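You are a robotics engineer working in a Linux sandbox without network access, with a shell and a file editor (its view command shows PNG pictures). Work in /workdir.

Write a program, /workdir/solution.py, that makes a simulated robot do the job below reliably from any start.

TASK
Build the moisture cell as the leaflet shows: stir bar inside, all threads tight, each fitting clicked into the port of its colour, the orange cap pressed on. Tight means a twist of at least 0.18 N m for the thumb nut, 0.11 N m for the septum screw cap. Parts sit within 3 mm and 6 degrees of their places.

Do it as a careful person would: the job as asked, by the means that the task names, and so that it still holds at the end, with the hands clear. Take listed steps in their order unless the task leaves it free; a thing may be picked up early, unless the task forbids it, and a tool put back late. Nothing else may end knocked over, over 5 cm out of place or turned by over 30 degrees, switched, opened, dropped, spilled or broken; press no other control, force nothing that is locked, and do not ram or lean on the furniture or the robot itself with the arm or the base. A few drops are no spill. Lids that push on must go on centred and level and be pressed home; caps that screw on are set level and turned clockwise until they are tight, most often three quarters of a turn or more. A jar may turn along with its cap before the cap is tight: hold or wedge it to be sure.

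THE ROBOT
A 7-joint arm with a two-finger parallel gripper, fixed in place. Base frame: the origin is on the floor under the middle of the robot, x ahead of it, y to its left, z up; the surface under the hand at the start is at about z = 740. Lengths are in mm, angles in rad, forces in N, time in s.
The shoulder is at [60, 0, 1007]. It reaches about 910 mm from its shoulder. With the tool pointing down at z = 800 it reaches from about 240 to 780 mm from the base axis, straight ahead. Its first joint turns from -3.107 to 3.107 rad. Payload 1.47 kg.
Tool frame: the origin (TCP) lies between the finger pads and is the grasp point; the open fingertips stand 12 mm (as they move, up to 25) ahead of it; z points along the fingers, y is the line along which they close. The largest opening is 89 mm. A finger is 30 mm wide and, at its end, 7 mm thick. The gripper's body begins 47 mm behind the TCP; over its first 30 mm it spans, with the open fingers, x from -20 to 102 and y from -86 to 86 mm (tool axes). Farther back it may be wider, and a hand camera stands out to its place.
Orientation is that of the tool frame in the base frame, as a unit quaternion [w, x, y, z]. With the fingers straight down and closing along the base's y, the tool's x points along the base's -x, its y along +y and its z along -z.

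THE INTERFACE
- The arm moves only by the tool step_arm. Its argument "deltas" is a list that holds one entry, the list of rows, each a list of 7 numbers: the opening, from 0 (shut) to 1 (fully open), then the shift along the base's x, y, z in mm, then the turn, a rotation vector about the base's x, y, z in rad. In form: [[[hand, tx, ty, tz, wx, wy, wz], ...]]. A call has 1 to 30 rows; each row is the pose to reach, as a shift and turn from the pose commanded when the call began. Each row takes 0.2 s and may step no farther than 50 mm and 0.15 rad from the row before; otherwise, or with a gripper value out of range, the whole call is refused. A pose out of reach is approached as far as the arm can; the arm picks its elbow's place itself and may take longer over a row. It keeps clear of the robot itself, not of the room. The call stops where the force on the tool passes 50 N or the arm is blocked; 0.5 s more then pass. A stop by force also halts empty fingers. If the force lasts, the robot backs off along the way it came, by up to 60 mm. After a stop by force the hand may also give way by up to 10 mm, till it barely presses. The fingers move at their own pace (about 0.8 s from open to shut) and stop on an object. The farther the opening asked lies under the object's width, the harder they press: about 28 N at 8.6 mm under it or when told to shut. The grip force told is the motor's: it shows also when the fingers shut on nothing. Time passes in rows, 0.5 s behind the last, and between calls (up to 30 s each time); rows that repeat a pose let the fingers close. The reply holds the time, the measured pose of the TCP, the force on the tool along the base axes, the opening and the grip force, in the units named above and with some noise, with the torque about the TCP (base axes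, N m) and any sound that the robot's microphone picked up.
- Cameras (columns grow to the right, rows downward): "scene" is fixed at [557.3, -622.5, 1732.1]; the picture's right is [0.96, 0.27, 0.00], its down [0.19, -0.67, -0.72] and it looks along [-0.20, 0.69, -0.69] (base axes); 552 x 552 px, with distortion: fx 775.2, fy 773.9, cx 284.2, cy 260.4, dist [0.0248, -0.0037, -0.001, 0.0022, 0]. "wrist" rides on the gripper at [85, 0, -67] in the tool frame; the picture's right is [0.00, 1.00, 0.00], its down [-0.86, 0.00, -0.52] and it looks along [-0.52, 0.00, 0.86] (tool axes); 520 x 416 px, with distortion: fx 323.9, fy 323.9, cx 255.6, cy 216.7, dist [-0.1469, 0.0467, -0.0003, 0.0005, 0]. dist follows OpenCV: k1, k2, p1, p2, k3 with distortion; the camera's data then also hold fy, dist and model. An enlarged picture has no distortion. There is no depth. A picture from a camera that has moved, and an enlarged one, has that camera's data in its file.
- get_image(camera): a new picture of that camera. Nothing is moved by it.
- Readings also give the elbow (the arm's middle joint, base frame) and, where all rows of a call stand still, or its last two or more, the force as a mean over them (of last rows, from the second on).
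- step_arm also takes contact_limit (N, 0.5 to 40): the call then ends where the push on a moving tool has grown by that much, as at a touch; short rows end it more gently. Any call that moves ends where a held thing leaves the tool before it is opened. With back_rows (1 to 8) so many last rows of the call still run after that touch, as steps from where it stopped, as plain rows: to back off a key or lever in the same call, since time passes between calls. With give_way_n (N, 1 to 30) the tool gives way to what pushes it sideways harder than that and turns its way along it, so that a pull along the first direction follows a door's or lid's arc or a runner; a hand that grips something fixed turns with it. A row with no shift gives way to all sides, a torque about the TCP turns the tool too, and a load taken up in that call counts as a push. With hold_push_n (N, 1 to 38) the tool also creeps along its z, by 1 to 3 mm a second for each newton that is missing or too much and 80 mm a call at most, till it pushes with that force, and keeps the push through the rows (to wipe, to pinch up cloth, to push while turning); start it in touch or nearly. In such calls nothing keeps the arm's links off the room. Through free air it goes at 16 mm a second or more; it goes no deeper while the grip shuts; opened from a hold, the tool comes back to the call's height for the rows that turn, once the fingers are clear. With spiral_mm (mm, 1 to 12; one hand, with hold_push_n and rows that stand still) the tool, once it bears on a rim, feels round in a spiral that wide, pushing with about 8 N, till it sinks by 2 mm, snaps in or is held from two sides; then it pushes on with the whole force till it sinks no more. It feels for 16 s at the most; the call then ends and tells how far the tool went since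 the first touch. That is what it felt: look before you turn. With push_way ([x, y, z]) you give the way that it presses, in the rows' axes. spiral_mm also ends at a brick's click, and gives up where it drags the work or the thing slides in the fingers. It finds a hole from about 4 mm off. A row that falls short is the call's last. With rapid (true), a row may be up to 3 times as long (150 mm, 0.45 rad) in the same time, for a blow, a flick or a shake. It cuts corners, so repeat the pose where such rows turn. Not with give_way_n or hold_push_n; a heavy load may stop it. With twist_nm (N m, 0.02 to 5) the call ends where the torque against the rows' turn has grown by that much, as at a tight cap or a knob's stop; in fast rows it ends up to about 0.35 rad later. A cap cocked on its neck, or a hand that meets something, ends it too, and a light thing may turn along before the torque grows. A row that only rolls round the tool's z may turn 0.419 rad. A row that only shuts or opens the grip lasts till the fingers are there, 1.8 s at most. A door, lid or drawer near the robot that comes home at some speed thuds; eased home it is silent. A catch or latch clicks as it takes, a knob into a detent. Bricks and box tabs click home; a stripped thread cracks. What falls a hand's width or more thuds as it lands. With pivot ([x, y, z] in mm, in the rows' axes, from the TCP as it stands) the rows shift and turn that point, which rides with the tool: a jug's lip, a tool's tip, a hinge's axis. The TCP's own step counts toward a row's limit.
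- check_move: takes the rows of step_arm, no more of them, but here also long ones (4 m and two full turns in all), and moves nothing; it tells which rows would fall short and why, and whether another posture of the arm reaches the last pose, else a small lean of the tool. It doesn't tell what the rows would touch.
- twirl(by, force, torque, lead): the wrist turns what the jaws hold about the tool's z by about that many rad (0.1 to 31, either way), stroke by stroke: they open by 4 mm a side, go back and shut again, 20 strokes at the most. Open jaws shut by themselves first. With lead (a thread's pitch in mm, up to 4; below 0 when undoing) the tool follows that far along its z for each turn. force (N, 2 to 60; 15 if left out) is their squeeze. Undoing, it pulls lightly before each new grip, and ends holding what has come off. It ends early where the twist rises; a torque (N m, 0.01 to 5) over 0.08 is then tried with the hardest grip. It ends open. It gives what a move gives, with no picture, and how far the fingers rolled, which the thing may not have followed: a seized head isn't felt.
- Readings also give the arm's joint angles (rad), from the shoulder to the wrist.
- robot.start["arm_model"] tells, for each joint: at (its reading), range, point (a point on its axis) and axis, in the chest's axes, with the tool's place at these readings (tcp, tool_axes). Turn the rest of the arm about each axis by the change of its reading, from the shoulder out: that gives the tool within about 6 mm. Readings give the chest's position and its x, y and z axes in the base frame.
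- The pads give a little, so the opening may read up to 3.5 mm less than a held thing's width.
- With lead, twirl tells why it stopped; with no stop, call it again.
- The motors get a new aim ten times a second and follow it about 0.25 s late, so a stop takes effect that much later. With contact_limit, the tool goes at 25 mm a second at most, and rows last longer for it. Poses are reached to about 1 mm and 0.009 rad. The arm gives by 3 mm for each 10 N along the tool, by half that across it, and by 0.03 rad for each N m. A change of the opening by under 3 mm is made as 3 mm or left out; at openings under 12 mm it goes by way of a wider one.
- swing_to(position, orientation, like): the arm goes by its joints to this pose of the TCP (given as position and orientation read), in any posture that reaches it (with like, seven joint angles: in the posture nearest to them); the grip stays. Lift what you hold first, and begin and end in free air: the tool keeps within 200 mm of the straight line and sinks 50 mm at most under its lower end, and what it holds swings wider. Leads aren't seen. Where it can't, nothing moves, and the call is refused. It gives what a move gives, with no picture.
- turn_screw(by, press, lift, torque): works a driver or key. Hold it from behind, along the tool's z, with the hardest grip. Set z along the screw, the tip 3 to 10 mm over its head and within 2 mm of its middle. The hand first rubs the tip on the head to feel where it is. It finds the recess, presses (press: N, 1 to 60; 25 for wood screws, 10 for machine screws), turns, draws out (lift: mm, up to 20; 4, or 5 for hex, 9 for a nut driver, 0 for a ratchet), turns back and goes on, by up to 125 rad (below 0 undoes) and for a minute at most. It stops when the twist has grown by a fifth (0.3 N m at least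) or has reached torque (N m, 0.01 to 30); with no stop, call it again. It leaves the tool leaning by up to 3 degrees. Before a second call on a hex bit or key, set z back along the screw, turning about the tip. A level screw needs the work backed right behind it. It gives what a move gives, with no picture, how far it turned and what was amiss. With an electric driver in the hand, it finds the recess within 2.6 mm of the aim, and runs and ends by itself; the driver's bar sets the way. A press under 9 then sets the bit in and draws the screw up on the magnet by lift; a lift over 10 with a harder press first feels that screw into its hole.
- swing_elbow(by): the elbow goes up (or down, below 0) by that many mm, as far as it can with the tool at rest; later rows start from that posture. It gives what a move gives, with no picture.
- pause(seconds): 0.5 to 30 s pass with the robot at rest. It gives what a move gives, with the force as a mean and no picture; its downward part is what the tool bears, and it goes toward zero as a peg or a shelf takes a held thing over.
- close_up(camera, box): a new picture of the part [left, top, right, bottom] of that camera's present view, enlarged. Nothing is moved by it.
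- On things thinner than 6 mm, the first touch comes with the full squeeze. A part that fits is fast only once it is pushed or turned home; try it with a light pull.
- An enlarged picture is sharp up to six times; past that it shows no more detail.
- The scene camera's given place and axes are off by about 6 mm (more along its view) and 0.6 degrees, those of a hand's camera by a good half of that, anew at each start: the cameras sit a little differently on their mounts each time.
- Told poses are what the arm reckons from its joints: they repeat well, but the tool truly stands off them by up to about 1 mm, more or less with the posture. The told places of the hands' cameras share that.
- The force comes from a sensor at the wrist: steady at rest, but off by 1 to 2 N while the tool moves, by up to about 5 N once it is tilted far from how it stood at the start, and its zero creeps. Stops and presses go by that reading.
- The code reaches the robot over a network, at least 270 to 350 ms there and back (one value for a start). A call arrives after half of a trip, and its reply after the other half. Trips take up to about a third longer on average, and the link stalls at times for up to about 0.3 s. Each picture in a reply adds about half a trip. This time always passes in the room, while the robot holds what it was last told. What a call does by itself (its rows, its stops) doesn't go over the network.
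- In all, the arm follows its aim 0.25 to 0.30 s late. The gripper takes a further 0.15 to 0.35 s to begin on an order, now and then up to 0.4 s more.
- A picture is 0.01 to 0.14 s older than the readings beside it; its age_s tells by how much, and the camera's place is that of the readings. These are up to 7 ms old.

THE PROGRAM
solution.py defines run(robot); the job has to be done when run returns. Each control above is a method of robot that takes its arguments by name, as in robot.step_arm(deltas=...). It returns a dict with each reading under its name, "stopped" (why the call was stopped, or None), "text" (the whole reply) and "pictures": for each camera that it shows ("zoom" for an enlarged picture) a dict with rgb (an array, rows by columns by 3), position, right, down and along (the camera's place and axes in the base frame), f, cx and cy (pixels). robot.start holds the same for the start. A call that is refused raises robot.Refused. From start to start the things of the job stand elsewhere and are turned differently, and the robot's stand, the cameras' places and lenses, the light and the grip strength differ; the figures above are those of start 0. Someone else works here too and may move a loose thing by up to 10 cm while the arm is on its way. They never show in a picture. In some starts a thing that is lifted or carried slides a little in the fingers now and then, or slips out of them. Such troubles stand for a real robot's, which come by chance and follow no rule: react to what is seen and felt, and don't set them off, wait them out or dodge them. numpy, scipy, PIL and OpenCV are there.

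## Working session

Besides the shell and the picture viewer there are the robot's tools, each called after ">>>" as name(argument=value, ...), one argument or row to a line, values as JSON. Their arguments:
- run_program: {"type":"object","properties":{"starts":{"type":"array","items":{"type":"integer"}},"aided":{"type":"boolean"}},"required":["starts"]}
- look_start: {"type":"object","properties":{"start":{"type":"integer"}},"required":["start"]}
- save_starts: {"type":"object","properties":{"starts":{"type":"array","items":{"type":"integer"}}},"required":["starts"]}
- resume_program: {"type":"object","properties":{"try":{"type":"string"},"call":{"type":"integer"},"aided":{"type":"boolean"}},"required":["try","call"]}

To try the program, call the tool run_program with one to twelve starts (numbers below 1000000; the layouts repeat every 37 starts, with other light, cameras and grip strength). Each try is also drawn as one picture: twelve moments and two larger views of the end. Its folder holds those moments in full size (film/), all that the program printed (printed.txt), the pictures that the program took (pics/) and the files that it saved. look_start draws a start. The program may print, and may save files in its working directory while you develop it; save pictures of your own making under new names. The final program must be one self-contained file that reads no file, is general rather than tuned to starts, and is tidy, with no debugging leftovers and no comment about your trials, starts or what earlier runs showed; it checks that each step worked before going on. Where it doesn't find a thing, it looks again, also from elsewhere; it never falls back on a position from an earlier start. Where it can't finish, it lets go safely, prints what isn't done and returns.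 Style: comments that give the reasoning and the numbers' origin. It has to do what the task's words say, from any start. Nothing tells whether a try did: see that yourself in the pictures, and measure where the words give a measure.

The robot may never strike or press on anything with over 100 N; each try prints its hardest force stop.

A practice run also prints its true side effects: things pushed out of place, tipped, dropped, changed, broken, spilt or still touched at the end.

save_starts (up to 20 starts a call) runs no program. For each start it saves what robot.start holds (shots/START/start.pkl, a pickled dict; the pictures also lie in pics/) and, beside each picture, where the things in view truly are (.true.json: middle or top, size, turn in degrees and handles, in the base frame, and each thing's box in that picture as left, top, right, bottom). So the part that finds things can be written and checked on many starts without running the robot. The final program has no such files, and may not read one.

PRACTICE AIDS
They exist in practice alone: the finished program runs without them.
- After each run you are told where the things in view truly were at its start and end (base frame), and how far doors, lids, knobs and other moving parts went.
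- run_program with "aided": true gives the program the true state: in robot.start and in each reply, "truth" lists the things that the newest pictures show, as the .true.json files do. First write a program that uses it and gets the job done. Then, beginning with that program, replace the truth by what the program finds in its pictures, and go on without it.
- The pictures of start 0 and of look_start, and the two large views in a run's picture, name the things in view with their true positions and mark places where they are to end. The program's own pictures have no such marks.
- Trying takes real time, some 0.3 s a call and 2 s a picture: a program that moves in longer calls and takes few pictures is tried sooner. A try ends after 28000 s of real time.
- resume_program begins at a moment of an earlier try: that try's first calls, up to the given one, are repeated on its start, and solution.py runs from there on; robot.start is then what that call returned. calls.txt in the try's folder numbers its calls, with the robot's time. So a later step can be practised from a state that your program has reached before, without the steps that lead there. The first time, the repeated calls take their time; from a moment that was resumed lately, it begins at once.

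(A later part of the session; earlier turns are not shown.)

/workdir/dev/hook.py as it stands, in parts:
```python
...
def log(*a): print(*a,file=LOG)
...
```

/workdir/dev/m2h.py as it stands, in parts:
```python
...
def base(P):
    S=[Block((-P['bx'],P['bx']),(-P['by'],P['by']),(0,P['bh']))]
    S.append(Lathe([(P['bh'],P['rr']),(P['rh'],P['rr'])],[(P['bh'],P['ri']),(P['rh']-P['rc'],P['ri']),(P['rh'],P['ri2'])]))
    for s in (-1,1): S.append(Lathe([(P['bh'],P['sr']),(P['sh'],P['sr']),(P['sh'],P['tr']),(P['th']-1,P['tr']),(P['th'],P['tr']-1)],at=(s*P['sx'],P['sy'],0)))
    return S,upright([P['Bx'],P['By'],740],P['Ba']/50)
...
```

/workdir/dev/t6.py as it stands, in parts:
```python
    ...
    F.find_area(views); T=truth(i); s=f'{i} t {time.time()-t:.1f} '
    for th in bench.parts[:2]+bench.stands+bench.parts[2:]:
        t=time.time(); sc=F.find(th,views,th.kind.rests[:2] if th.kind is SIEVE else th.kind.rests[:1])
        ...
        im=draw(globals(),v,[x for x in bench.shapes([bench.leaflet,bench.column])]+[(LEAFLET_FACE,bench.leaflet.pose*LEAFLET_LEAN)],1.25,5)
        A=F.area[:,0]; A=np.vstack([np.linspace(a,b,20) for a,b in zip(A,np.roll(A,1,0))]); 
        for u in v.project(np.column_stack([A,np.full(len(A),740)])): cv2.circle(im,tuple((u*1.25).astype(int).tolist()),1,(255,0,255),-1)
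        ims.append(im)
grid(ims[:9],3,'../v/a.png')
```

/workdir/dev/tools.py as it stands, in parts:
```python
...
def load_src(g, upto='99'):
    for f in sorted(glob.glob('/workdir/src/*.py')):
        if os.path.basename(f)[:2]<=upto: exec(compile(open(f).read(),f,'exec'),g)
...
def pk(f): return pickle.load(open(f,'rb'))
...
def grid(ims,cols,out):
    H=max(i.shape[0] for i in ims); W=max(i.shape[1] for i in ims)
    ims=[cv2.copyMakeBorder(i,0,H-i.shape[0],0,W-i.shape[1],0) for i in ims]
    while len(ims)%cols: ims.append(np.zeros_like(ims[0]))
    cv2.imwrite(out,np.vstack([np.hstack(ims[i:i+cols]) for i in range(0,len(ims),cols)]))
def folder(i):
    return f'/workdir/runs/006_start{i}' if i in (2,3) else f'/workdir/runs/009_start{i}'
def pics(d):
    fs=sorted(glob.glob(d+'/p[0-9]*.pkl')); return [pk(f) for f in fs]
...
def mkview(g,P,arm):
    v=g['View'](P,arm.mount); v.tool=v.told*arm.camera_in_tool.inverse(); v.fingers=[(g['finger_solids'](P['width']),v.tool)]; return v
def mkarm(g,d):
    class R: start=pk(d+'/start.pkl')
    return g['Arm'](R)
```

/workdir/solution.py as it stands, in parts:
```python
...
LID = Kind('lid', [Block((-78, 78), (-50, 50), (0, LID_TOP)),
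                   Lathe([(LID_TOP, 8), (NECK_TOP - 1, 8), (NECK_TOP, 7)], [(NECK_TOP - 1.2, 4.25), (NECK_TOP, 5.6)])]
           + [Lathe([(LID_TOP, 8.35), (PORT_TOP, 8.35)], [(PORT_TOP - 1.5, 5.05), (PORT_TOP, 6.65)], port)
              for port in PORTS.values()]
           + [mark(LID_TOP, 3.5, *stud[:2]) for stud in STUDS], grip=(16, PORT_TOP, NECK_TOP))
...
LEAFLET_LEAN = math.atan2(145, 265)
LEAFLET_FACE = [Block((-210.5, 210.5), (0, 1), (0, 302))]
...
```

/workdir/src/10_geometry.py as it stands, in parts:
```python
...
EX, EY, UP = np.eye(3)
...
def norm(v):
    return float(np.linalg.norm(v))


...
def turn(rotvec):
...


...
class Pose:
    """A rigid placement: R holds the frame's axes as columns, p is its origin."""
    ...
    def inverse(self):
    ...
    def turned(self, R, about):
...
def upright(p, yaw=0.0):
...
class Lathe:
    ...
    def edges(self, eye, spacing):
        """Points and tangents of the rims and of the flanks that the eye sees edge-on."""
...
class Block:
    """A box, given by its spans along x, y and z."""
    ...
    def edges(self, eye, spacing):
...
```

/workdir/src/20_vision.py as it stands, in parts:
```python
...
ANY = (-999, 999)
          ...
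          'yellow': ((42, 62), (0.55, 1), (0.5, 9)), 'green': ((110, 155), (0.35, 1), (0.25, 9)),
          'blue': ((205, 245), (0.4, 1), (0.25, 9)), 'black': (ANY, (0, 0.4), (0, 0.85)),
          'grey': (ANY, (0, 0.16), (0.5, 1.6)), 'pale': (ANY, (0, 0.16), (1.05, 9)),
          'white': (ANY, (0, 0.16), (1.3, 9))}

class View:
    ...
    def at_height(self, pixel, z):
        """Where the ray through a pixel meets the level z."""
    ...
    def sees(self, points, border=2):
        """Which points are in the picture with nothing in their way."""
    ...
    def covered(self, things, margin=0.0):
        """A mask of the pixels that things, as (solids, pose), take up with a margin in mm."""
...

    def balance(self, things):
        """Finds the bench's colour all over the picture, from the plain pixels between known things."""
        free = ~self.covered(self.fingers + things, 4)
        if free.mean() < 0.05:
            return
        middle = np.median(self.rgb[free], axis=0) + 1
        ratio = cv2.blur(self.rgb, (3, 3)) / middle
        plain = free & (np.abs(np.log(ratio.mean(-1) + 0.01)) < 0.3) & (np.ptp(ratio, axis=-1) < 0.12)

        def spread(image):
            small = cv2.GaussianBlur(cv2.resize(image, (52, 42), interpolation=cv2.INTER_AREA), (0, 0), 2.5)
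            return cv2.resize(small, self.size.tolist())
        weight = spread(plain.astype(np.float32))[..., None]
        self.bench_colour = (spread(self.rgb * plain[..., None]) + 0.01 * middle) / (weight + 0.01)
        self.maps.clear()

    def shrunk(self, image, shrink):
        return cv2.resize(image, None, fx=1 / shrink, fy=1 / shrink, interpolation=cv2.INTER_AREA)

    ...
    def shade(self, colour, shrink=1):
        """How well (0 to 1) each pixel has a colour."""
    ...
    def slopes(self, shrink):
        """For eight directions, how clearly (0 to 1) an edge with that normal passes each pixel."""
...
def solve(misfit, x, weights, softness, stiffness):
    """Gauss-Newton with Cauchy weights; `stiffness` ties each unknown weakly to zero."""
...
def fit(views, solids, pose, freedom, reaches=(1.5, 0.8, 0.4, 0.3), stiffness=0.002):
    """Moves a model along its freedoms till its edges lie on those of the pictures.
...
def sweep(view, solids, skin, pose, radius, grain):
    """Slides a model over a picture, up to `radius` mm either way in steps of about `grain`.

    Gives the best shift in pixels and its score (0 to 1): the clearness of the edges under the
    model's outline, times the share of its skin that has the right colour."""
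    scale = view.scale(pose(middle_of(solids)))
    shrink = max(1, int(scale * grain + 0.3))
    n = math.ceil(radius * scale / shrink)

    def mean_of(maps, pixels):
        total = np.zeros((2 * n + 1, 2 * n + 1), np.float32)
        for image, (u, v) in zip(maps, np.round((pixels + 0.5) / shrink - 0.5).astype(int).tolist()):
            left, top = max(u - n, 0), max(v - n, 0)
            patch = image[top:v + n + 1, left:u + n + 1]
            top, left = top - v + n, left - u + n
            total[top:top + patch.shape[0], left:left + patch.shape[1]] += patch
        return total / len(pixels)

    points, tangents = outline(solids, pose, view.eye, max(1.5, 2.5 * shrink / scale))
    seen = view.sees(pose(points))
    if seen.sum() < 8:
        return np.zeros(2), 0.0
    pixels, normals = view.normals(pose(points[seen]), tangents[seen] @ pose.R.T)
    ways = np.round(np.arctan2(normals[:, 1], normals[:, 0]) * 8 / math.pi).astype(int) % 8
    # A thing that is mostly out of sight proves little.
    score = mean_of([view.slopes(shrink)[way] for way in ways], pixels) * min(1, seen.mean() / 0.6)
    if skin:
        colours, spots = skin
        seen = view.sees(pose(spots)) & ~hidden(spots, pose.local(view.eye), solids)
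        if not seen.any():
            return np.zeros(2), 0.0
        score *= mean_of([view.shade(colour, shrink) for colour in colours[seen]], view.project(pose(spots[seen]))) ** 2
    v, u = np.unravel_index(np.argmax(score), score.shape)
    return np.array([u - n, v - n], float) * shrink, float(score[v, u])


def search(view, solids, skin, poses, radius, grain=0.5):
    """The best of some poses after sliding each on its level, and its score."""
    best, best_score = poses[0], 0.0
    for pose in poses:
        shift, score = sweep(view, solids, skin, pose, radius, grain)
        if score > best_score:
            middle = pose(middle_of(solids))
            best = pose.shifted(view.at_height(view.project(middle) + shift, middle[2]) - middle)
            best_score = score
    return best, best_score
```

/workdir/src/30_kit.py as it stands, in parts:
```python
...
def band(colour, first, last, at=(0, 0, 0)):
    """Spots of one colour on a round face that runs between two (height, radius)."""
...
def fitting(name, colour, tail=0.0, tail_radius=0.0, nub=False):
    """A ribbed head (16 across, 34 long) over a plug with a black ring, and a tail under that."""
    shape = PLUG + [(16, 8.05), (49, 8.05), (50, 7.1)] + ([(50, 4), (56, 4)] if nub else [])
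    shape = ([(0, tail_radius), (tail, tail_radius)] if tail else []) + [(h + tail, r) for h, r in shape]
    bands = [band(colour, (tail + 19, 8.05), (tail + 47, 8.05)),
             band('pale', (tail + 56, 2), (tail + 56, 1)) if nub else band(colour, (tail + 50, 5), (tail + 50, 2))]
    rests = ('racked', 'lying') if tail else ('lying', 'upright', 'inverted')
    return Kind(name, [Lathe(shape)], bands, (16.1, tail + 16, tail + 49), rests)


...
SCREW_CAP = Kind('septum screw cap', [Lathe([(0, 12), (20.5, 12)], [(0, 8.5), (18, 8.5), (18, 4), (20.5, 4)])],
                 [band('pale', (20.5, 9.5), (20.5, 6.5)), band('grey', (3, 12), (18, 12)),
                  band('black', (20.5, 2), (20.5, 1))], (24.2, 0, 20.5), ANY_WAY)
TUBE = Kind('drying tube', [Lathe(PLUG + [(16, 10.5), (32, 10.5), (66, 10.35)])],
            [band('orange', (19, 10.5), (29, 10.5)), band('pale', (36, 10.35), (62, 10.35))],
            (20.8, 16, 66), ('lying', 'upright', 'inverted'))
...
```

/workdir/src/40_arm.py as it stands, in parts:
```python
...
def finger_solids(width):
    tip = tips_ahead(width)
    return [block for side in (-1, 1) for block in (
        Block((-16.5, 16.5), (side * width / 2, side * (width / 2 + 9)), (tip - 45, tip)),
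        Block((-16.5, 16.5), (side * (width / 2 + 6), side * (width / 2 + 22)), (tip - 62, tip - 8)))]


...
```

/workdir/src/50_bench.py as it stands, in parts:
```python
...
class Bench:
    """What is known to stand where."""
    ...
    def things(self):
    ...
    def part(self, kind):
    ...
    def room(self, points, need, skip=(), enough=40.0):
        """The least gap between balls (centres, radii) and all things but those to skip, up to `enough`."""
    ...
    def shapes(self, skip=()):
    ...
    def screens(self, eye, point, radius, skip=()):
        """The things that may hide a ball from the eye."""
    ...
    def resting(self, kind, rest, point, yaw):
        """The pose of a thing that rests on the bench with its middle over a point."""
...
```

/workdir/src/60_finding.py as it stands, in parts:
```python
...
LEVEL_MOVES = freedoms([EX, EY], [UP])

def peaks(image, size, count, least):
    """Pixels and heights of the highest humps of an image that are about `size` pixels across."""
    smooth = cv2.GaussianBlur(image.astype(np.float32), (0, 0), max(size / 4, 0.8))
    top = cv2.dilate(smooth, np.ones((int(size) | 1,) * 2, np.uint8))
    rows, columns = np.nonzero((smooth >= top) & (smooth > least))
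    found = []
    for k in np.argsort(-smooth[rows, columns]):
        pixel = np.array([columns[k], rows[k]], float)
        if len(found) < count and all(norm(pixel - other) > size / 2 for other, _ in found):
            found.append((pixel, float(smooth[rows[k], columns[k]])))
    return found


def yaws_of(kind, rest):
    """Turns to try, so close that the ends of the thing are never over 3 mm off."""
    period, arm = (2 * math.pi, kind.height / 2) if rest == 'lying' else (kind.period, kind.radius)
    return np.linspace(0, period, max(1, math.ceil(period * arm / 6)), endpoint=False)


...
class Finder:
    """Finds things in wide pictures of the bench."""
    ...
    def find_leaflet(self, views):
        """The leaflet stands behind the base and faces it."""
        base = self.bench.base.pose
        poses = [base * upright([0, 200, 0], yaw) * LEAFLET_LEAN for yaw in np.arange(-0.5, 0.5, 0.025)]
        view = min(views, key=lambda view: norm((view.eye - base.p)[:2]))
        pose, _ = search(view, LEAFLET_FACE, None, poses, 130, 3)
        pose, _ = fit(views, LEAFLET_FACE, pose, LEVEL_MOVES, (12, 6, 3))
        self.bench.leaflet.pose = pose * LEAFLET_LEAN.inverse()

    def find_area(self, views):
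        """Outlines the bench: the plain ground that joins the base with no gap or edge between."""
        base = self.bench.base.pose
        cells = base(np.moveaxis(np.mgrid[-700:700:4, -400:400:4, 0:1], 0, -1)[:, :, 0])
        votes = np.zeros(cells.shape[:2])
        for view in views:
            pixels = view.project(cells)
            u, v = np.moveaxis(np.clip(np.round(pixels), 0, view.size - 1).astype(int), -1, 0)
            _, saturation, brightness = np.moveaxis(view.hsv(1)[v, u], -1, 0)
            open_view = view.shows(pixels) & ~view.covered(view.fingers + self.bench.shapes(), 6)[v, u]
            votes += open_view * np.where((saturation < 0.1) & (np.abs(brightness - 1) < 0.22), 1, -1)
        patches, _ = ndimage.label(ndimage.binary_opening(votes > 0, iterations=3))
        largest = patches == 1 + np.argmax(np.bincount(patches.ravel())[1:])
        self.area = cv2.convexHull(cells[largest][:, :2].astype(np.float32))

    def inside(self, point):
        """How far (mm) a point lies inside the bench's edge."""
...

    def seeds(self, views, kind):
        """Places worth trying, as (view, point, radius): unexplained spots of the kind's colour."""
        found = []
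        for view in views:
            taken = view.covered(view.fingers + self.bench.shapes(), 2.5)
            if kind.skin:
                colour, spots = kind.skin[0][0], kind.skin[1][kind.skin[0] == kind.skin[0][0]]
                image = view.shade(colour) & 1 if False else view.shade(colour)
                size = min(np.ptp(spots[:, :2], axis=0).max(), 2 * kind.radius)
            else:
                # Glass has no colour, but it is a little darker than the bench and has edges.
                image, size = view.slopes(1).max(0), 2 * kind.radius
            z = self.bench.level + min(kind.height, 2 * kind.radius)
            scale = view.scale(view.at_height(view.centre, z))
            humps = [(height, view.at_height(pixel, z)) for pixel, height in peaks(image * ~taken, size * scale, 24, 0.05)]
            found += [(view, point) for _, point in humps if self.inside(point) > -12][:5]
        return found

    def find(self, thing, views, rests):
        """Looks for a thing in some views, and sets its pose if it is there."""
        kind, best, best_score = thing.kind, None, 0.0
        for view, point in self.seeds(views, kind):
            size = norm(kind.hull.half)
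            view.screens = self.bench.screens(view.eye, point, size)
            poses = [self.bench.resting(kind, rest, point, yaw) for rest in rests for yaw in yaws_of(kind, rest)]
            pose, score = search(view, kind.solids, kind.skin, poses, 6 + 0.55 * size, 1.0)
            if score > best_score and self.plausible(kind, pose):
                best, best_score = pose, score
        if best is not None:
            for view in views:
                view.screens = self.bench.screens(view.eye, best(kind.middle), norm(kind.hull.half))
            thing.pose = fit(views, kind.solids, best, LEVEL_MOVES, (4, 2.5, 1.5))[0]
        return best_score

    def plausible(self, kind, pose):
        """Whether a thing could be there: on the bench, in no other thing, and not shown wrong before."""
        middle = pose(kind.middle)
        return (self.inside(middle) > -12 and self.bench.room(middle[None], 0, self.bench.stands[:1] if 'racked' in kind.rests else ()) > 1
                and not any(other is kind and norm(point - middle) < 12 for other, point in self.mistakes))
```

View /workdir/v/a.png

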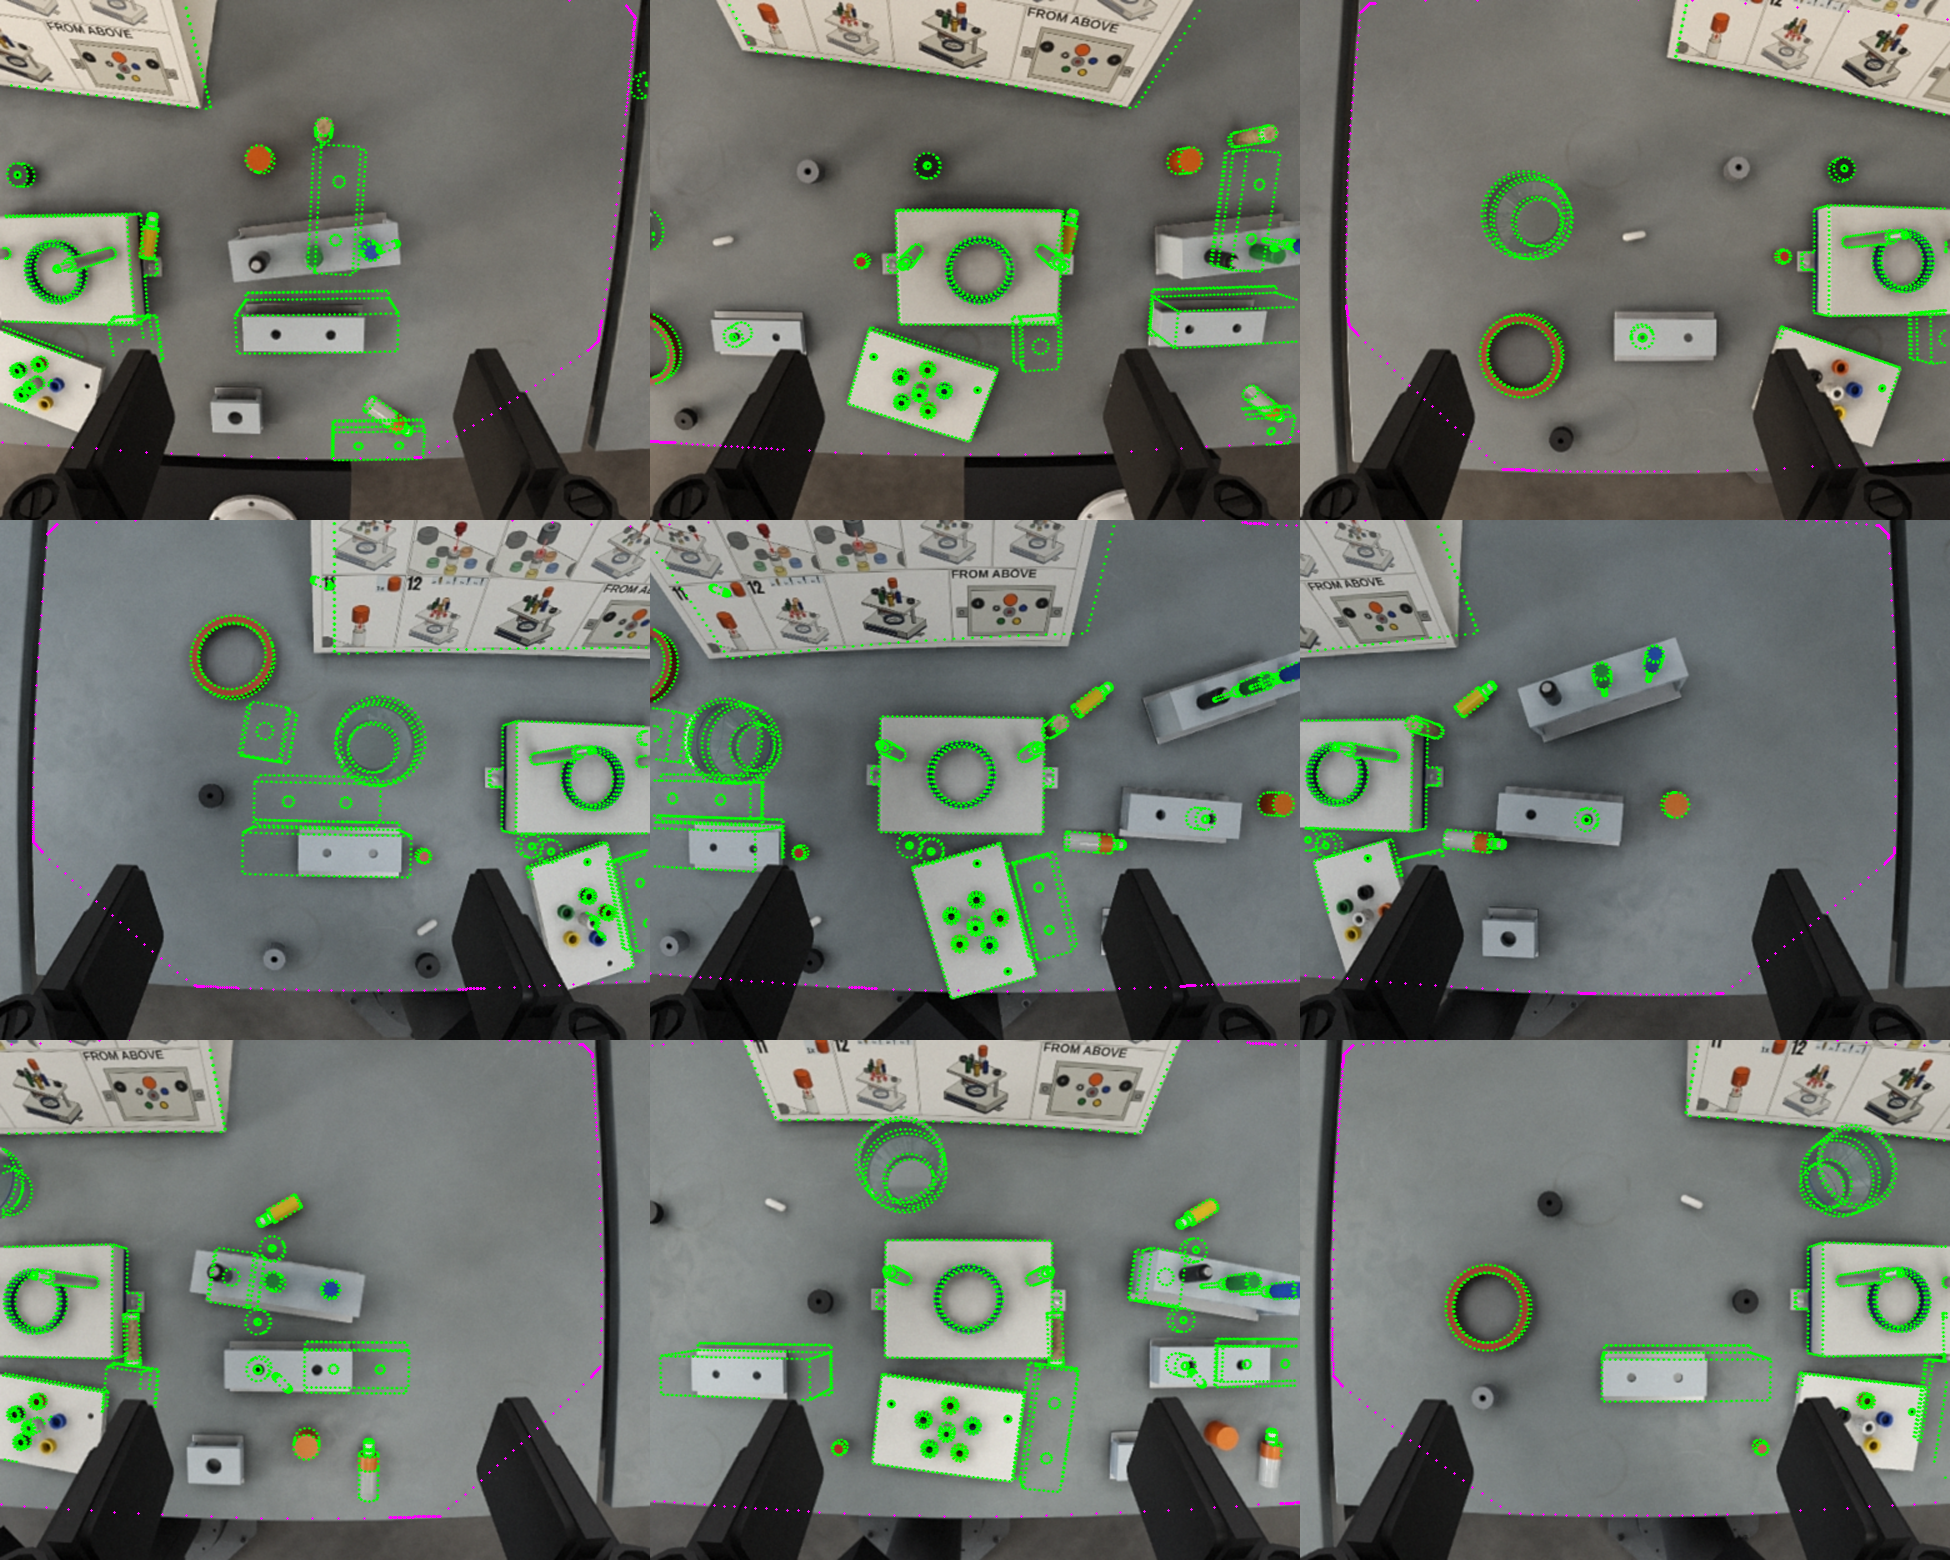

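```bash
cd /workdir && python - <<'EOF'
p='/workdir/src/20_vision.py'; s=open(p).read()
i=s.index("    def balance("); j=s.index("    def shrunk(")
s=s[:i]+'''    def balance(self, things):
        """Finds the bench's colour over the picture: a smooth surface through the pixels between things."""
        free = ~self.covered(self.fingers + things, 4)[::6, ::6]
        if free.mean() < 0.05:
            return
        v, u = np.mgrid[-1:1:self.size[1] * 1j, -1:1:self.size[0] * 1j]
        terms = np.stack([np.ones_like(u), u, v, u * u, u * v, v * v], -1)
        known, seen = terms[::6, ::6][free], np.log(cv2.blur(self.rgb, (5, 5))[::6, ::6][free] + 1)
        miss = seen - np.median(seen, axis=0)
        for tolerance in (0.2, 0.12, 0.08):
            weighted = known.T / (1 + (miss ** 2).mean(1) / tolerance ** 2) ** 2
            surface = np.linalg.solve(weighted @ known + np.diag([0, 1, 1, 3, 3, 3]), weighted @ seen)
            miss = seen - known @ surface
        self.bench_colour = np.exp(terms @ surface)
        self.maps.clear()

'''+s[j:]
s=s.replace('''    Gives the best shift in pixels and its score (0 to 1): the clearness of the edges under the
    model's outline, times the share of its skin that has the right colour."""''','''    Gives the best shift in pixels, its score (0 to 1) and the share of the model that is in sight. The
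    score is the clearness of the edges under the outline, lessened where the skin's colours are wrong."""''')
s=s.replace('''    seen = view.sees(pose(points))
    if seen.sum() < 8:
        return np.zeros(2), 0.0
''','''    seen = view.sees(pose(points))
    if seen.sum() < 8:
        return np.zeros(2), 0.0, 0.0
    share = seen.mean()
''').replace('''    # A thing that is mostly out of sight proves little.
    score = mean_of([view.slopes(shrink)[way] for way in ways], pixels) * min(1, seen.mean() / 0.6)
''','''    score = mean_of([view.slopes(shrink)[way] for way in ways], pixels)
''').replace('''        if not seen.any():
            return np.zeros(2), 0.0
''','''        if not seen.any():
            return np.zeros(2), 0.0, 0.0
''').replace("* shrink, float(score[v, u])\n","* shrink, float(score[v, u]), share\n")
s=s.replace('''        shift, score = sweep(view, solids, skin, pose, radius, grain)
''','''        shift, score, share = sweep(view, solids, skin, pose, radius, grain)
        score *= min(1, share / 0.6)  # a thing that is mostly out of sight proves little
''')
s+='''

def evidence(views, solids, skin, pose, slack=1.5):
    """How well all views that have a thing in sight bear its pose out (0 to 1)."""
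    scores, shares = np.transpose([sweep(view, solids, skin, pose, slack, slack / 2)[1:] for view in views])
    return float(scores @ shares ** 2 / max(shares @ shares, 0.4))
'''
open(p,'w').write(s)

p='/workdir/src/60_finding.py'; s=open(p).read()
i=s.index("def peaks("); j=s.index("def yaws_of")
s=s[:i]+'''def peaks(image, size):
    """The pixels where spots about `size` across stand out from their surroundings, clearest first."""
    spots = cv2.GaussianBlur(image, (0, 0), size / 4) - 0.9 * cv2.GaussianBlur(image, (0, 0), size * 0.8)
    rows, columns = np.nonzero((spots >= cv2.dilate(spots, np.ones((int(size * 0.7) | 1,) * 2))) & (spots > 0.03))
    return [np.array([columns[k], rows[k]], float) for k in np.argsort(-spots[rows, columns])[:30]]


'''+s[j:]
s=s.replace('''        poses = [base * upright([0, 200, 0], yaw) * LEAFLET_LEAN for yaw in np.arange(-0.5, 0.5, 0.025)]
        view = min(views, key=lambda view: norm((view.eye - base.p)[:2]))
        pose, _ = search(view, LEAFLET_FACE, None, poses, 130, 3)
        pose, _ = fit(views, LEAFLET_FACE, pose, LEVEL_MOVES, (12, 6, 3))
        self.bench.leaflet.pose = pose * LEAFLET_LEAN.inverse()
''','''        view = min(views, key=lambda view: norm((view.eye - base.p)[:2]))
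        pose = base * upright([0, 200, 0]) * LEAFLET_LEAN
        for radius, span in ((130, 0.5), (45, 0.15), (12, 0.04)):
            poses = [pose.turned(turn(UP * yaw), pose.p) for yaw in np.linspace(-span, span, 25)]
            pose, _ = search(view, LEAFLET_FACE, None, poses, radius, radius / 25)
        self.bench.leaflet.pose = fit(views, LEAFLET_FACE, pose, LEVEL_MOVES, (4, 2))[0] * LEAFLET_LEAN.inverse()
''')
s=s.replace("self.area = cv2.convexHull(cells[largest][:, :2].astype(np.float32))","self.area = cv2.boxPoints(cv2.minAreaRect(cells[largest][:, :2].astype(np.float32)))")
i=s.index("    def seeds(")
s=s[:i]+'''    def seeds(self, views, kind):
        """Places worth trying, as (view, point): unexplained spots of the kind's colour and size."""
        size = 2 * min(kind.hull.half[:2])
        z = self.bench.level + min(kind.height, 3 * size)
        found = []
        for view in views:
            # Glass has no colour, but many edges.
            image = view.shade(kind.skin[0][0]) if kind.skin else view.slopes(1).max(0)
            image = image * ~view.covered(view.fingers + self.bench.shapes(self.holders(kind)), 2.5)
            scale = view.scale(view.at_height(view.centre, z))
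            points = [view.at_height(pixel, z) for pixel in peaks(image, min(size, 16 if kind is LID else 99) * scale)]
            found += [(view, point) for point in points if self.inside(point) > -12][:6]
        return found

    def holders(self, kind):
        return self.bench.stands[:1] if 'racked' in kind.rests else []

    def find(self, thing, views, rests):
        """Looks for a thing in some views, and sets its pose if it is there."""
        kind, size = thing.kind, norm(thing.kind.hull.half)

        def screen(point):
            for view in views:
                view.screens = self.bench.screens(view.eye, point, size)

        rough = []
        for view, point in self.seeds(views, kind):
            screen(point)
            poses = [self.bench.resting(kind, rest, point, yaw) for rest in rests for yaw in yaws_of(kind, rest)]
            rough.append(search(view, kind.solids, kind.skin, poses, 6 + 0.55 * size, size / 30))
        best, best_score = None, 0.0
        for pose, _ in sorted(rough, key=lambda found: -found[1])[:6]:
            screen(pose(kind.middle))
            pose, _ = fit(views, kind.solids, pose, LEVEL_MOVES, (5, 2.5, 1.5))
            score = evidence(views, kind.solids, kind.skin, pose)
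            if score > best_score and self.plausible(kind, pose):
                best, best_score = pose, score
        thing.pose = best
        return best_score

    def plausible(self, kind, pose):
        """Whether a thing could be there: on the bench, in no other thing, and not shown wrong before."""
        middle = pose(kind.middle)
        return (self.inside(middle) > -12 and self.bench.room(middle[None], 0, self.holders(kind)) > 1
                and not any(other is kind and norm(point - middle) < 12 for other, point in self.mistakes))
'''
open(p,'w').write(s)
p='/workdir/dev/t6.py'; s=open(p).read()
s=s.replace("F.area[:,0]","F.area").replace("bench.parts[:2]+bench.stands+bench.parts[2:]","bench.parts[:10]+bench.stands+bench.parts[10:]")
open(p,'w').write(s)
EOF
cd dev; python t6.py 1 2 5
```

```text
1 t 0.3 lidlid 0.57/1 (3.0) sealing 0.81/1 (0.3) draiube 0.48/1 (0.1) dositip 0.47/1 (0.1) elecode 0.56/0 (0.3) portper 0.49/1 (0.2) dryiube 0.55/1 (0.6) orancap 0.78/1 (0.1) sievdge 0.63/1 (1.2) septtum 0.71/1 (0.1) rackack 0.23/0 (2.6) stopand 0.43/0 (2.2) septand 0.11/0 (2.1) sievand 0.16/0 (1.1) glasell 0.32/7!!! (0.4) thumnut 0.76/1 (0.3) thumnut 0.26/518!!! (0.3) septcap 0.29/210!!! (0.3) stirbar 0.64/504!!! (0.6) 
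2 t 0.2 lidlid 0.70/2 (2.4) sealing 0.80/2 (0.3) draiube 0.38/2 (0.1) dositip 0.44/1 (0.1) elecode 0.54/2 (0.3) portper 0.57/1 (0.4) dryiube 0.59/2 (0.7) orancap 0.78/1 (0.1) sievdge 0.58/2 (1.1) septtum 0.70/1 (0.1) rackack 0.20/0 (2.8) stopand 0.62/0 (2.2) septand 0.18/0 (2.4) sievand 0.41/0 (1.0) glasell 0.40/5!!! (0.4) thumnut 0.75/1 (0.3) thumnut 0.23/355!!! (0.3) septcap 0.15/651!!! (0.3) stirbar 0.15/619!!! (0.6) 
5 t 0.2 lidlid 0.68/0 (2.3) sealing 0.80/1 (0.2) draiube 0.53/1 (0.1) dositip 0.64/2 (0.1) elecode 0.54/1 (0.3) portper 0.54/1 (0.3) dryiube 0.53/1 (0.5) orancap 0.71/1 (0.1) sievdge 0.65/1 (1.2) septtum 0.71/1 (0.1) rackack 0.15/0 (2.5) stopand 0.65/0 (2.1) septand 0.37/0 (2.3) sievand 0.24/0 (1.0) glasell 0.41/0 (0.4) thumnut 0.75/1 (0.3) thumnut 0.22/259!!! (0.3) septcap 0.66/1 (0.3) stirbar 0.41/1 (0.6) 
```

View /workdir/v/a.png

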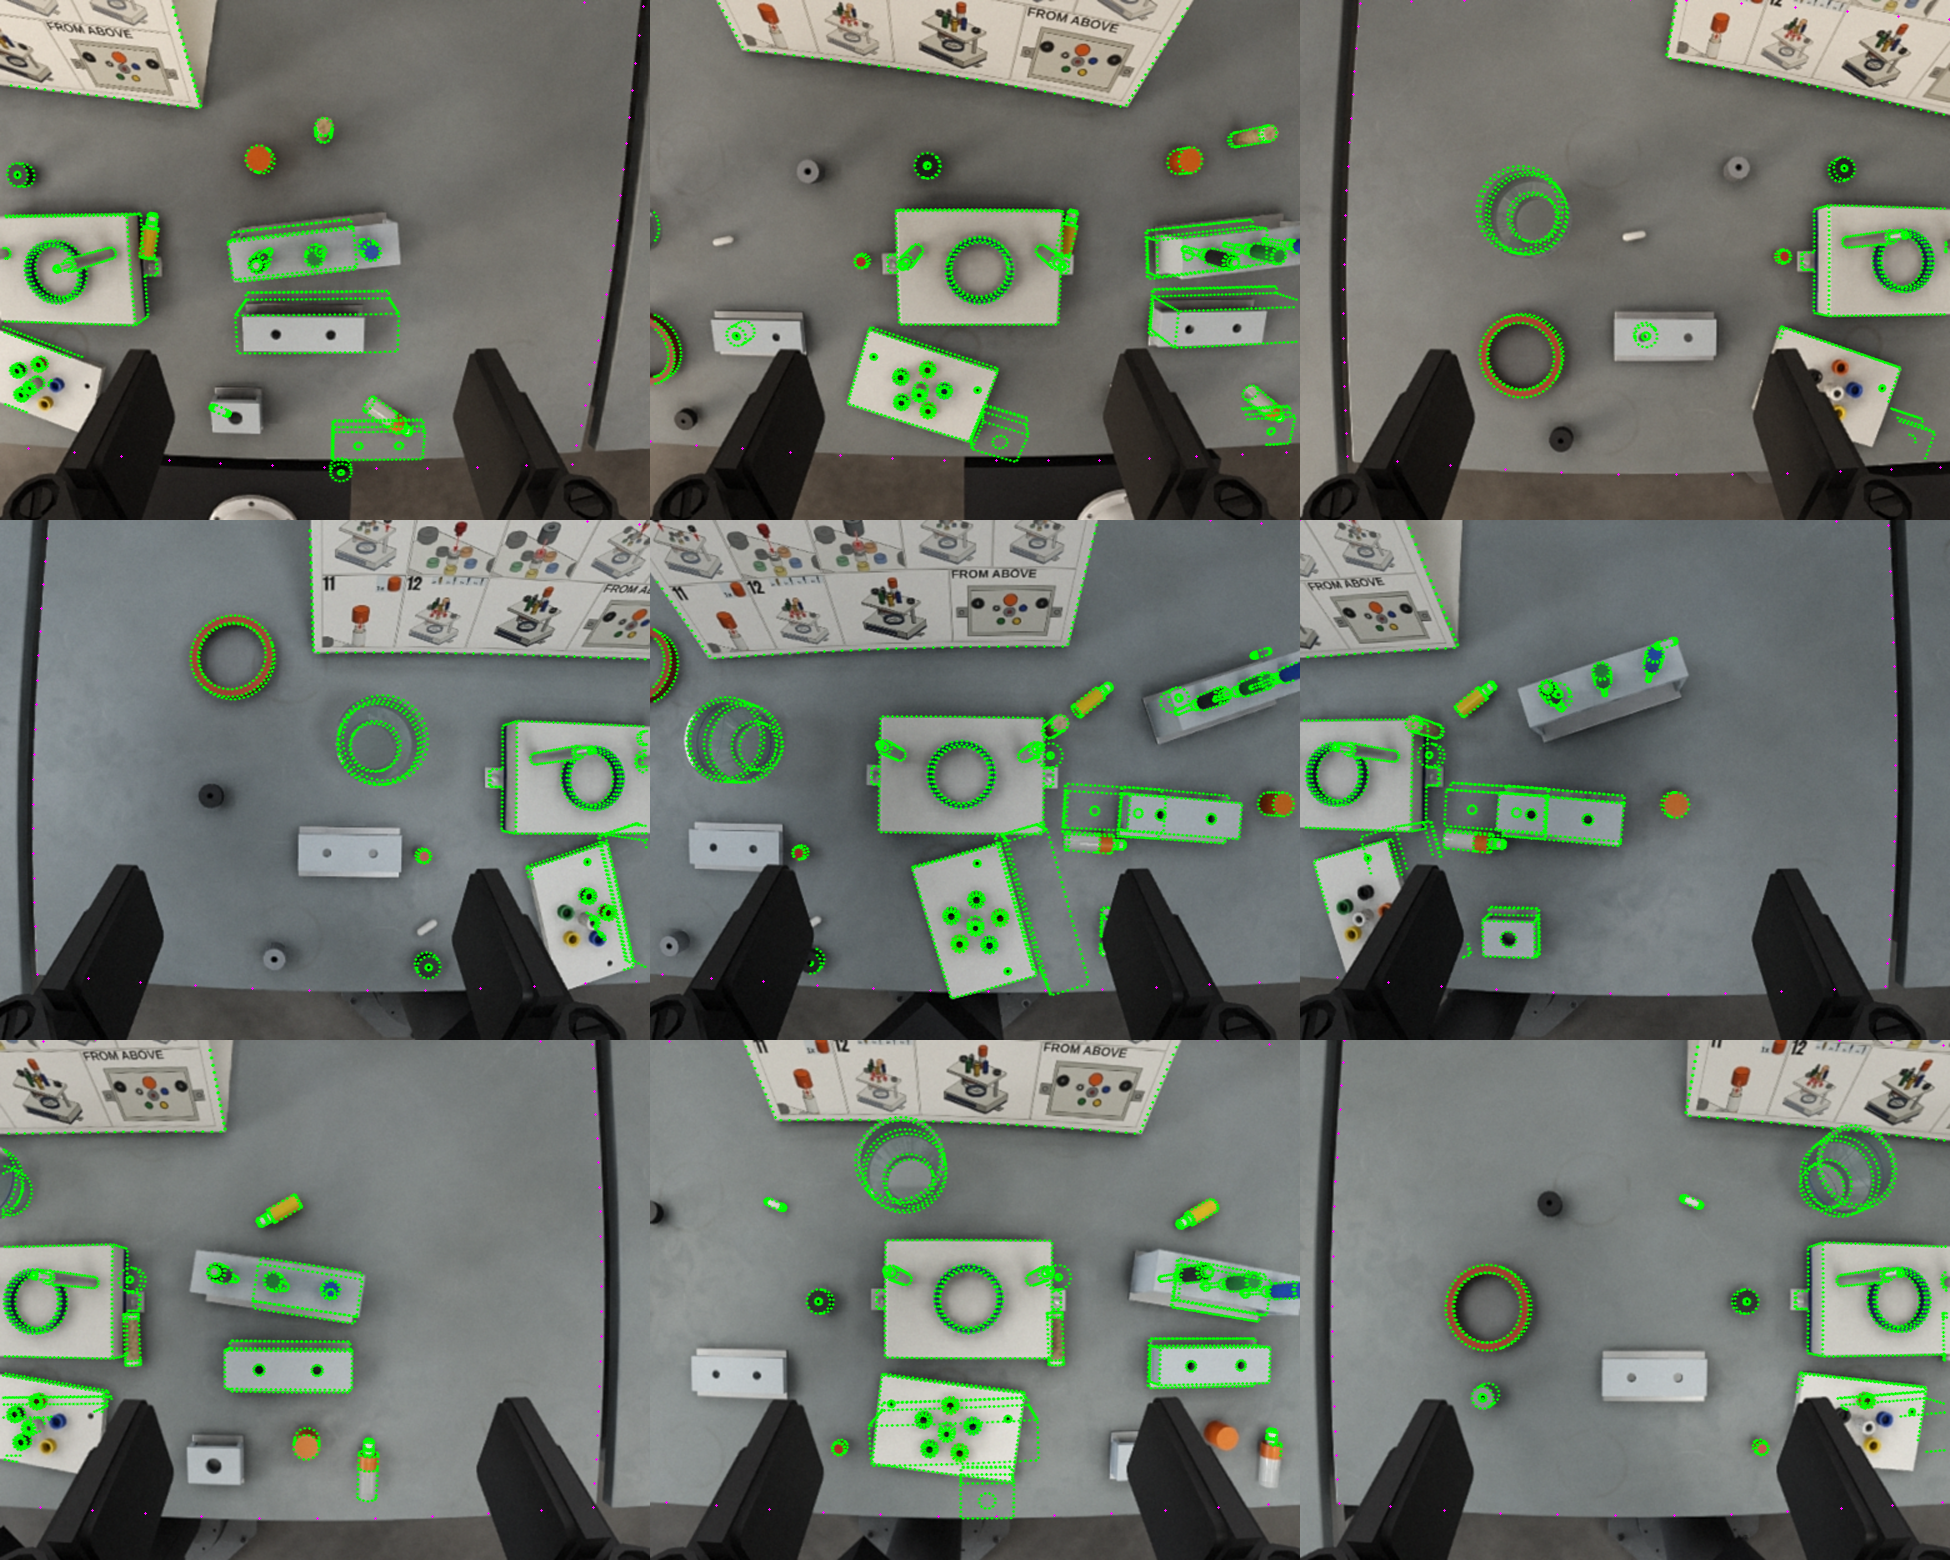

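```bash
cd /workdir/dev && cat > t7.py <<'EOF'
from tools import *
load_src(globals())
cal=pk('cal.pkl'); ims=[]
for i in (1,2,12):
    arm=mkarm(globals(),folder(i)); arm.mount=Pose(*cal[i][:2]); bench=Bench(arm.linkage.shoulder); bench.base.pose=Pose(*cal[i][2:])
    views=[mkview(globals(),p,arm) for p in pics(folder(i))[:3]]
    F=Finder(bench); F.find_leaflet(views)
    for v in views:
        v.balance(bench.shapes())
        V=v.hsv(1)[...,2]
        ims.append(cv2.applyColorMap(np.clip((V-0.5)/1.1*255,0,255).astype(np.uint8),cv2.COLORMAP_TURBO))
bar=np.tile(np.linspace(0,255,520).astype(np.uint8),(20,1)); ims[0][:20]=cv2.applyColorMap(bar,cv2.COLORMAP_TURBO)
for x in (0.6,0.8,1.0,1.2,1.4): cv2.putText(ims[0],str(x),(int((x-0.5)/1.1*520)-12,15),0,0.5,(0,0,0),1)
grid(ims,3,'../v/a.png')
EOF
python t7.py
```

```text
(no output)
```

View /workdir/v/a.png

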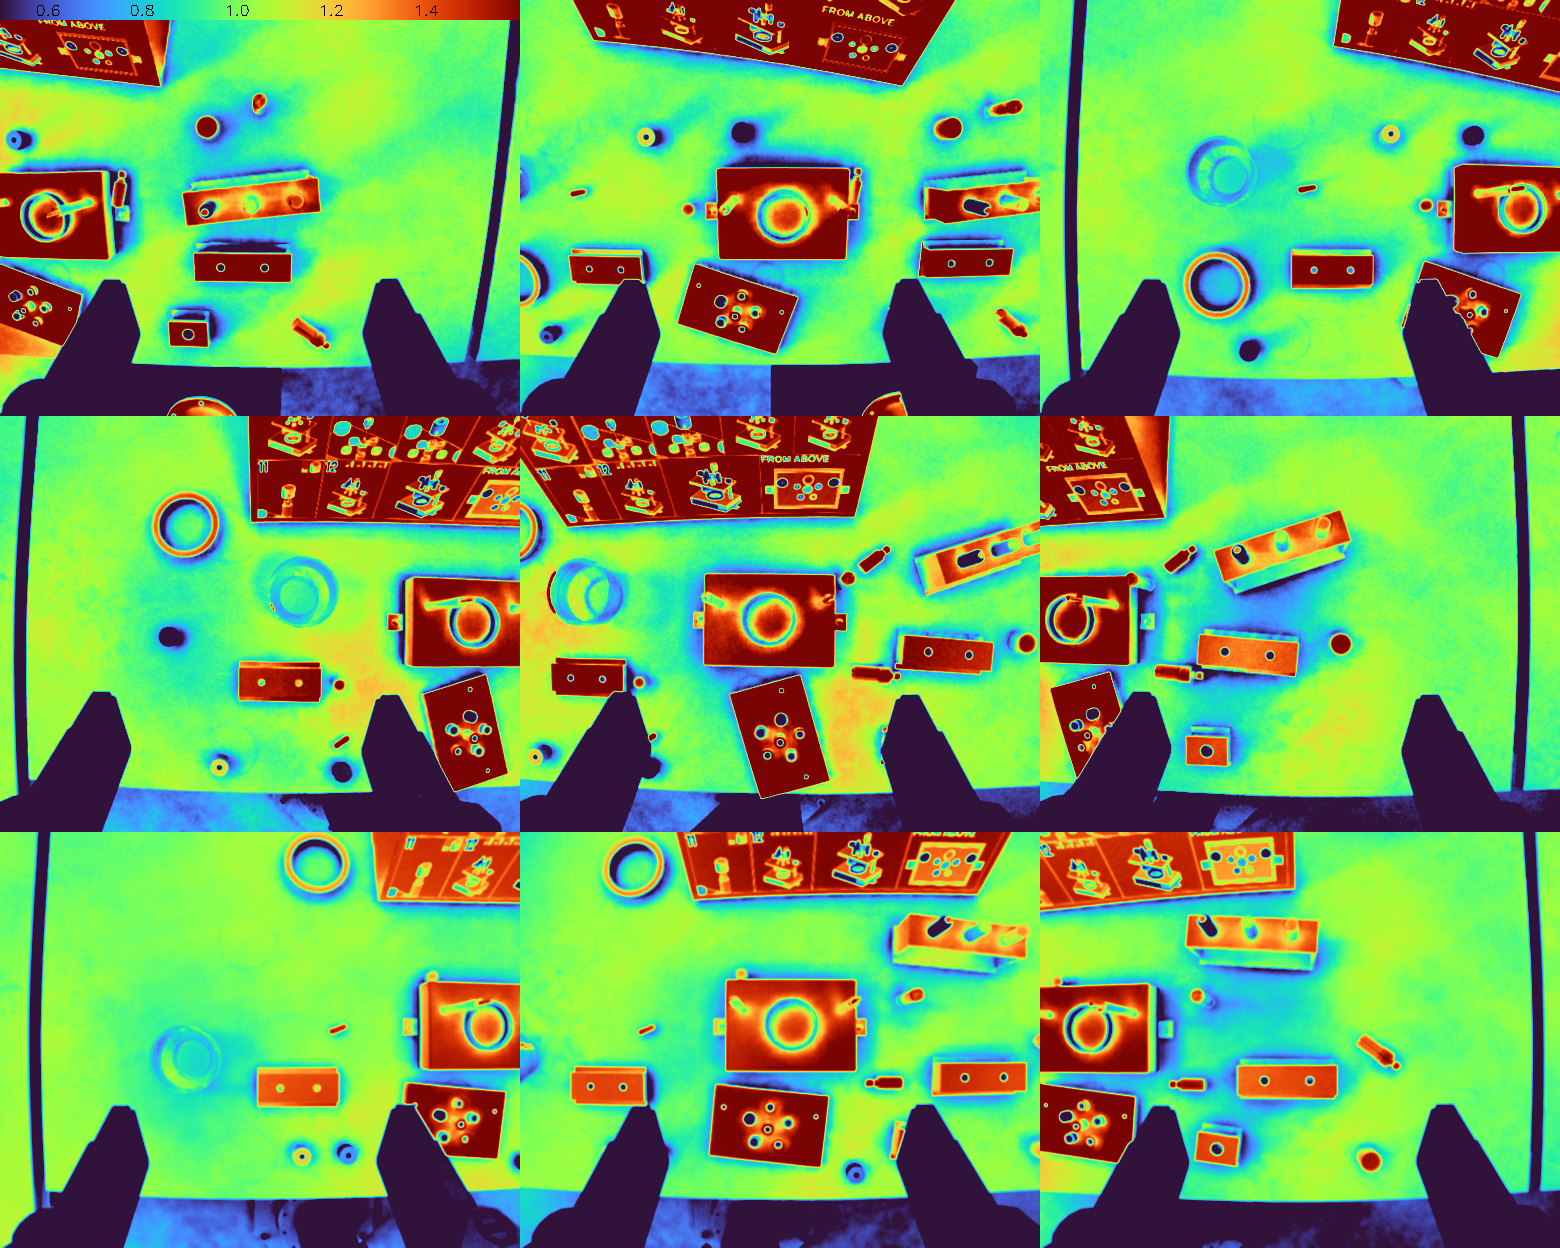

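```bash
cd /workdir && python - <<'EOF'
p='/workdir/src/20_vision.py'; s=open(p).read()
s=s.replace("'black': (ANY, (0, 0.4), (0, 0.85))","'black': (ANY, (0, 0.4), (0, 0.78))").replace("""'grey': (ANY, (0, 0.16), (0.5, 1.6)), 'pale': (ANY, (0, 0.16), (1.05, 9)),
          'white': (ANY, (0, 0.16), (1.3, 9))}""","""'grey': (ANY, (0, 0.16), (0.45, 1.7)), 'light': (ANY, (0, 0.16), (0.9, 9)),
          'pale': (ANY, (0, 0.16), (1.15, 9)), 'white': (ANY, (0, 0.16), (1.3, 9))}""")
open(p,'w').write(s)
p='/workdir/src/30_kit.py'; s=open(p).read()
s=s.replace("[band('pale', (20.5, 9.5), (20.5, 6.5)), band('grey', (3, 12), (18, 12)),","[band('light', (20.5, 9.5), (20.5, 6.5)), band('grey', (3, 12), (18, 12)),")
s=s.replace("band('pale', (36, 10.35)","band('light', (36, 10.35)").replace("band('pale', (tail + 56","band('light', (tail + 56")
open(p,'w').write(s)
p='/workdir/src/40_arm.py'; s=open(p).read()
s=s.replace("""        Block((-16.5, 16.5), (side * (width / 2 + 6), side * (width / 2 + 22)), (tip - 62, tip - 8)))]""",
"""        Block((-16.5, 16.5), (side * (width / 2 + 6), side * (width / 2 + 20)), (tip - 62, tip - 8)),
        Block((-14, 14), (side * (width / 2 + 6), side * (width / 2 + 44)), (tip - 72, tip - 36)))]""")
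open(p,'w').write(s)
p='/workdir/src/60_finding.py'; s=open(p).read()
s=s.replace("cv2.GaussianBlur(image, (0, 0), size / 4) - 0.9 * cv2.GaussianBlur(image, (0, 0), size * 0.8)","cv2.GaussianBlur(image, (0, 0), size / 2.8) - 0.8 * cv2.GaussianBlur(image, (0, 0), size)").replace("spots > 0.03","spots > 0.015").replace("[:30]]","[:60]]")
s=s.replace('''            # Glass has no colour, but many edges.
            image = view.shade(kind.skin[0][0]) if kind.skin else view.slopes(1).max(0)
''','''            image = np.maximum(view.slopes(1).max(0) - 0.15, 0)
            if kind.skin:
                image = image * cv2.dilate(view.shade(kind.skin[0][0]), np.ones((3, 3)))
''').replace("if self.inside(point) > -12][:6]","if self.inside(point) > 0][:6 if kind.period else 12]")
s=s.replace("self.bench.room(middle[None], 0, self.holders(kind)) > 1","self.bench.room(middle[None], 0, self.holders(kind)) > 1")
s=s.replace('''        return self.bench.stands[:1] if 'racked' in kind.rests else []
''','''        """The things that may take up the same place: the rack and what stands in it."""
        rack = self.bench.stands[0]
        if kind is rack.kind:
            return [part for part in self.bench.parts if 'racked' in part.kind.rests]
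        return [rack] if 'racked' in kind.rests else []
''')
open(p,'w').write(s)
p='/workdir/dev/t6.py'; s=open(p).read()
s=s.replace("        A=F.area","        im[cv2.resize(v.covered(v.fingers).astype(np.uint8),None,fx=1.25,fy=1.25)>0,2]+=60\n        A=F.area")
open(p,'w').write(s)
EOF
cd dev; python t6.py 1 2 5
```

```text
1 t 0.3 lidlid 0.57/1 (2.4) sealing 0.80/1 (0.3) draiube 0.45/1 (0.1) dositip 0.47/1 (0.1) elecode 0.53/0 (0.4) portper 0.49/1 (0.2) dryiube 0.56/1 (0.6) orancap 0.78/1 (0.1) sievdge 0.62/1 (1.9) septtum 0.71/1 (0.1) rackack 0.62/0 (2.2) stopand 0.63/0 (1.6) septand 0.63/0 (1.5) sievand 0.41/0 (0.8) glasell 0.32/6!!! (0.4) thumnut 0.77/1 (0.3) thumnut 0.76/1 (0.3) septcap 0.67/1 (0.3) stirbar 0.63/193!!! (0.7) 
2 t 0.2 lidlid 0.69/2 (2.8) sealing 0.80/2 (0.3) draiube 0.39/2 (0.2) dositip 0.43/1 (0.1) elecode 0.51/2 (0.3) portper 0.57/1 (0.3) dryiube 0.59/2 (0.7) orancap 0.78/1 (0.1) sievdge 0.57/2 (1.2) septtum 0.68/1 (0.1) rackack 0.60/0 (2.2) stopand 0.61/0 (1.7) septand 0.59/0 (1.4) sievand 0.38/0 (0.7) glasell 0.50/157!!! (0.4) thumnut 0.76/1 (0.3) thumnut 0.73/2 (0.3) septcap 0.68/1 (0.3) stirbar 0.39/1 (0.8) 
5 t 0.2 lidlid 0.69/0 (3.2) sealing 0.80/1 (0.2) draiube 0.53/1 (0.1) dositip 0.64/2 (0.1) elecode 0.55/1 (0.3) portper 0.54/1 (0.3) dryiube 0.55/1 (0.5) orancap 0.71/1 (0.1) sievdge 0.65/1 (1.4) septtum 0.71/1 (0.1) rackack 0.61/0 (2.4) stopand 0.64/0 (2.0) septand 0.59/0 (1.8) sievand 0.49/0 (0.9) glasell 0.41/1 (0.4) thumnut 0.74/1 (0.3) thumnut 0.74/1 (0.3) septcap 0.66/1 (0.3) stirbar 0.41/1 (0.7) 
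```

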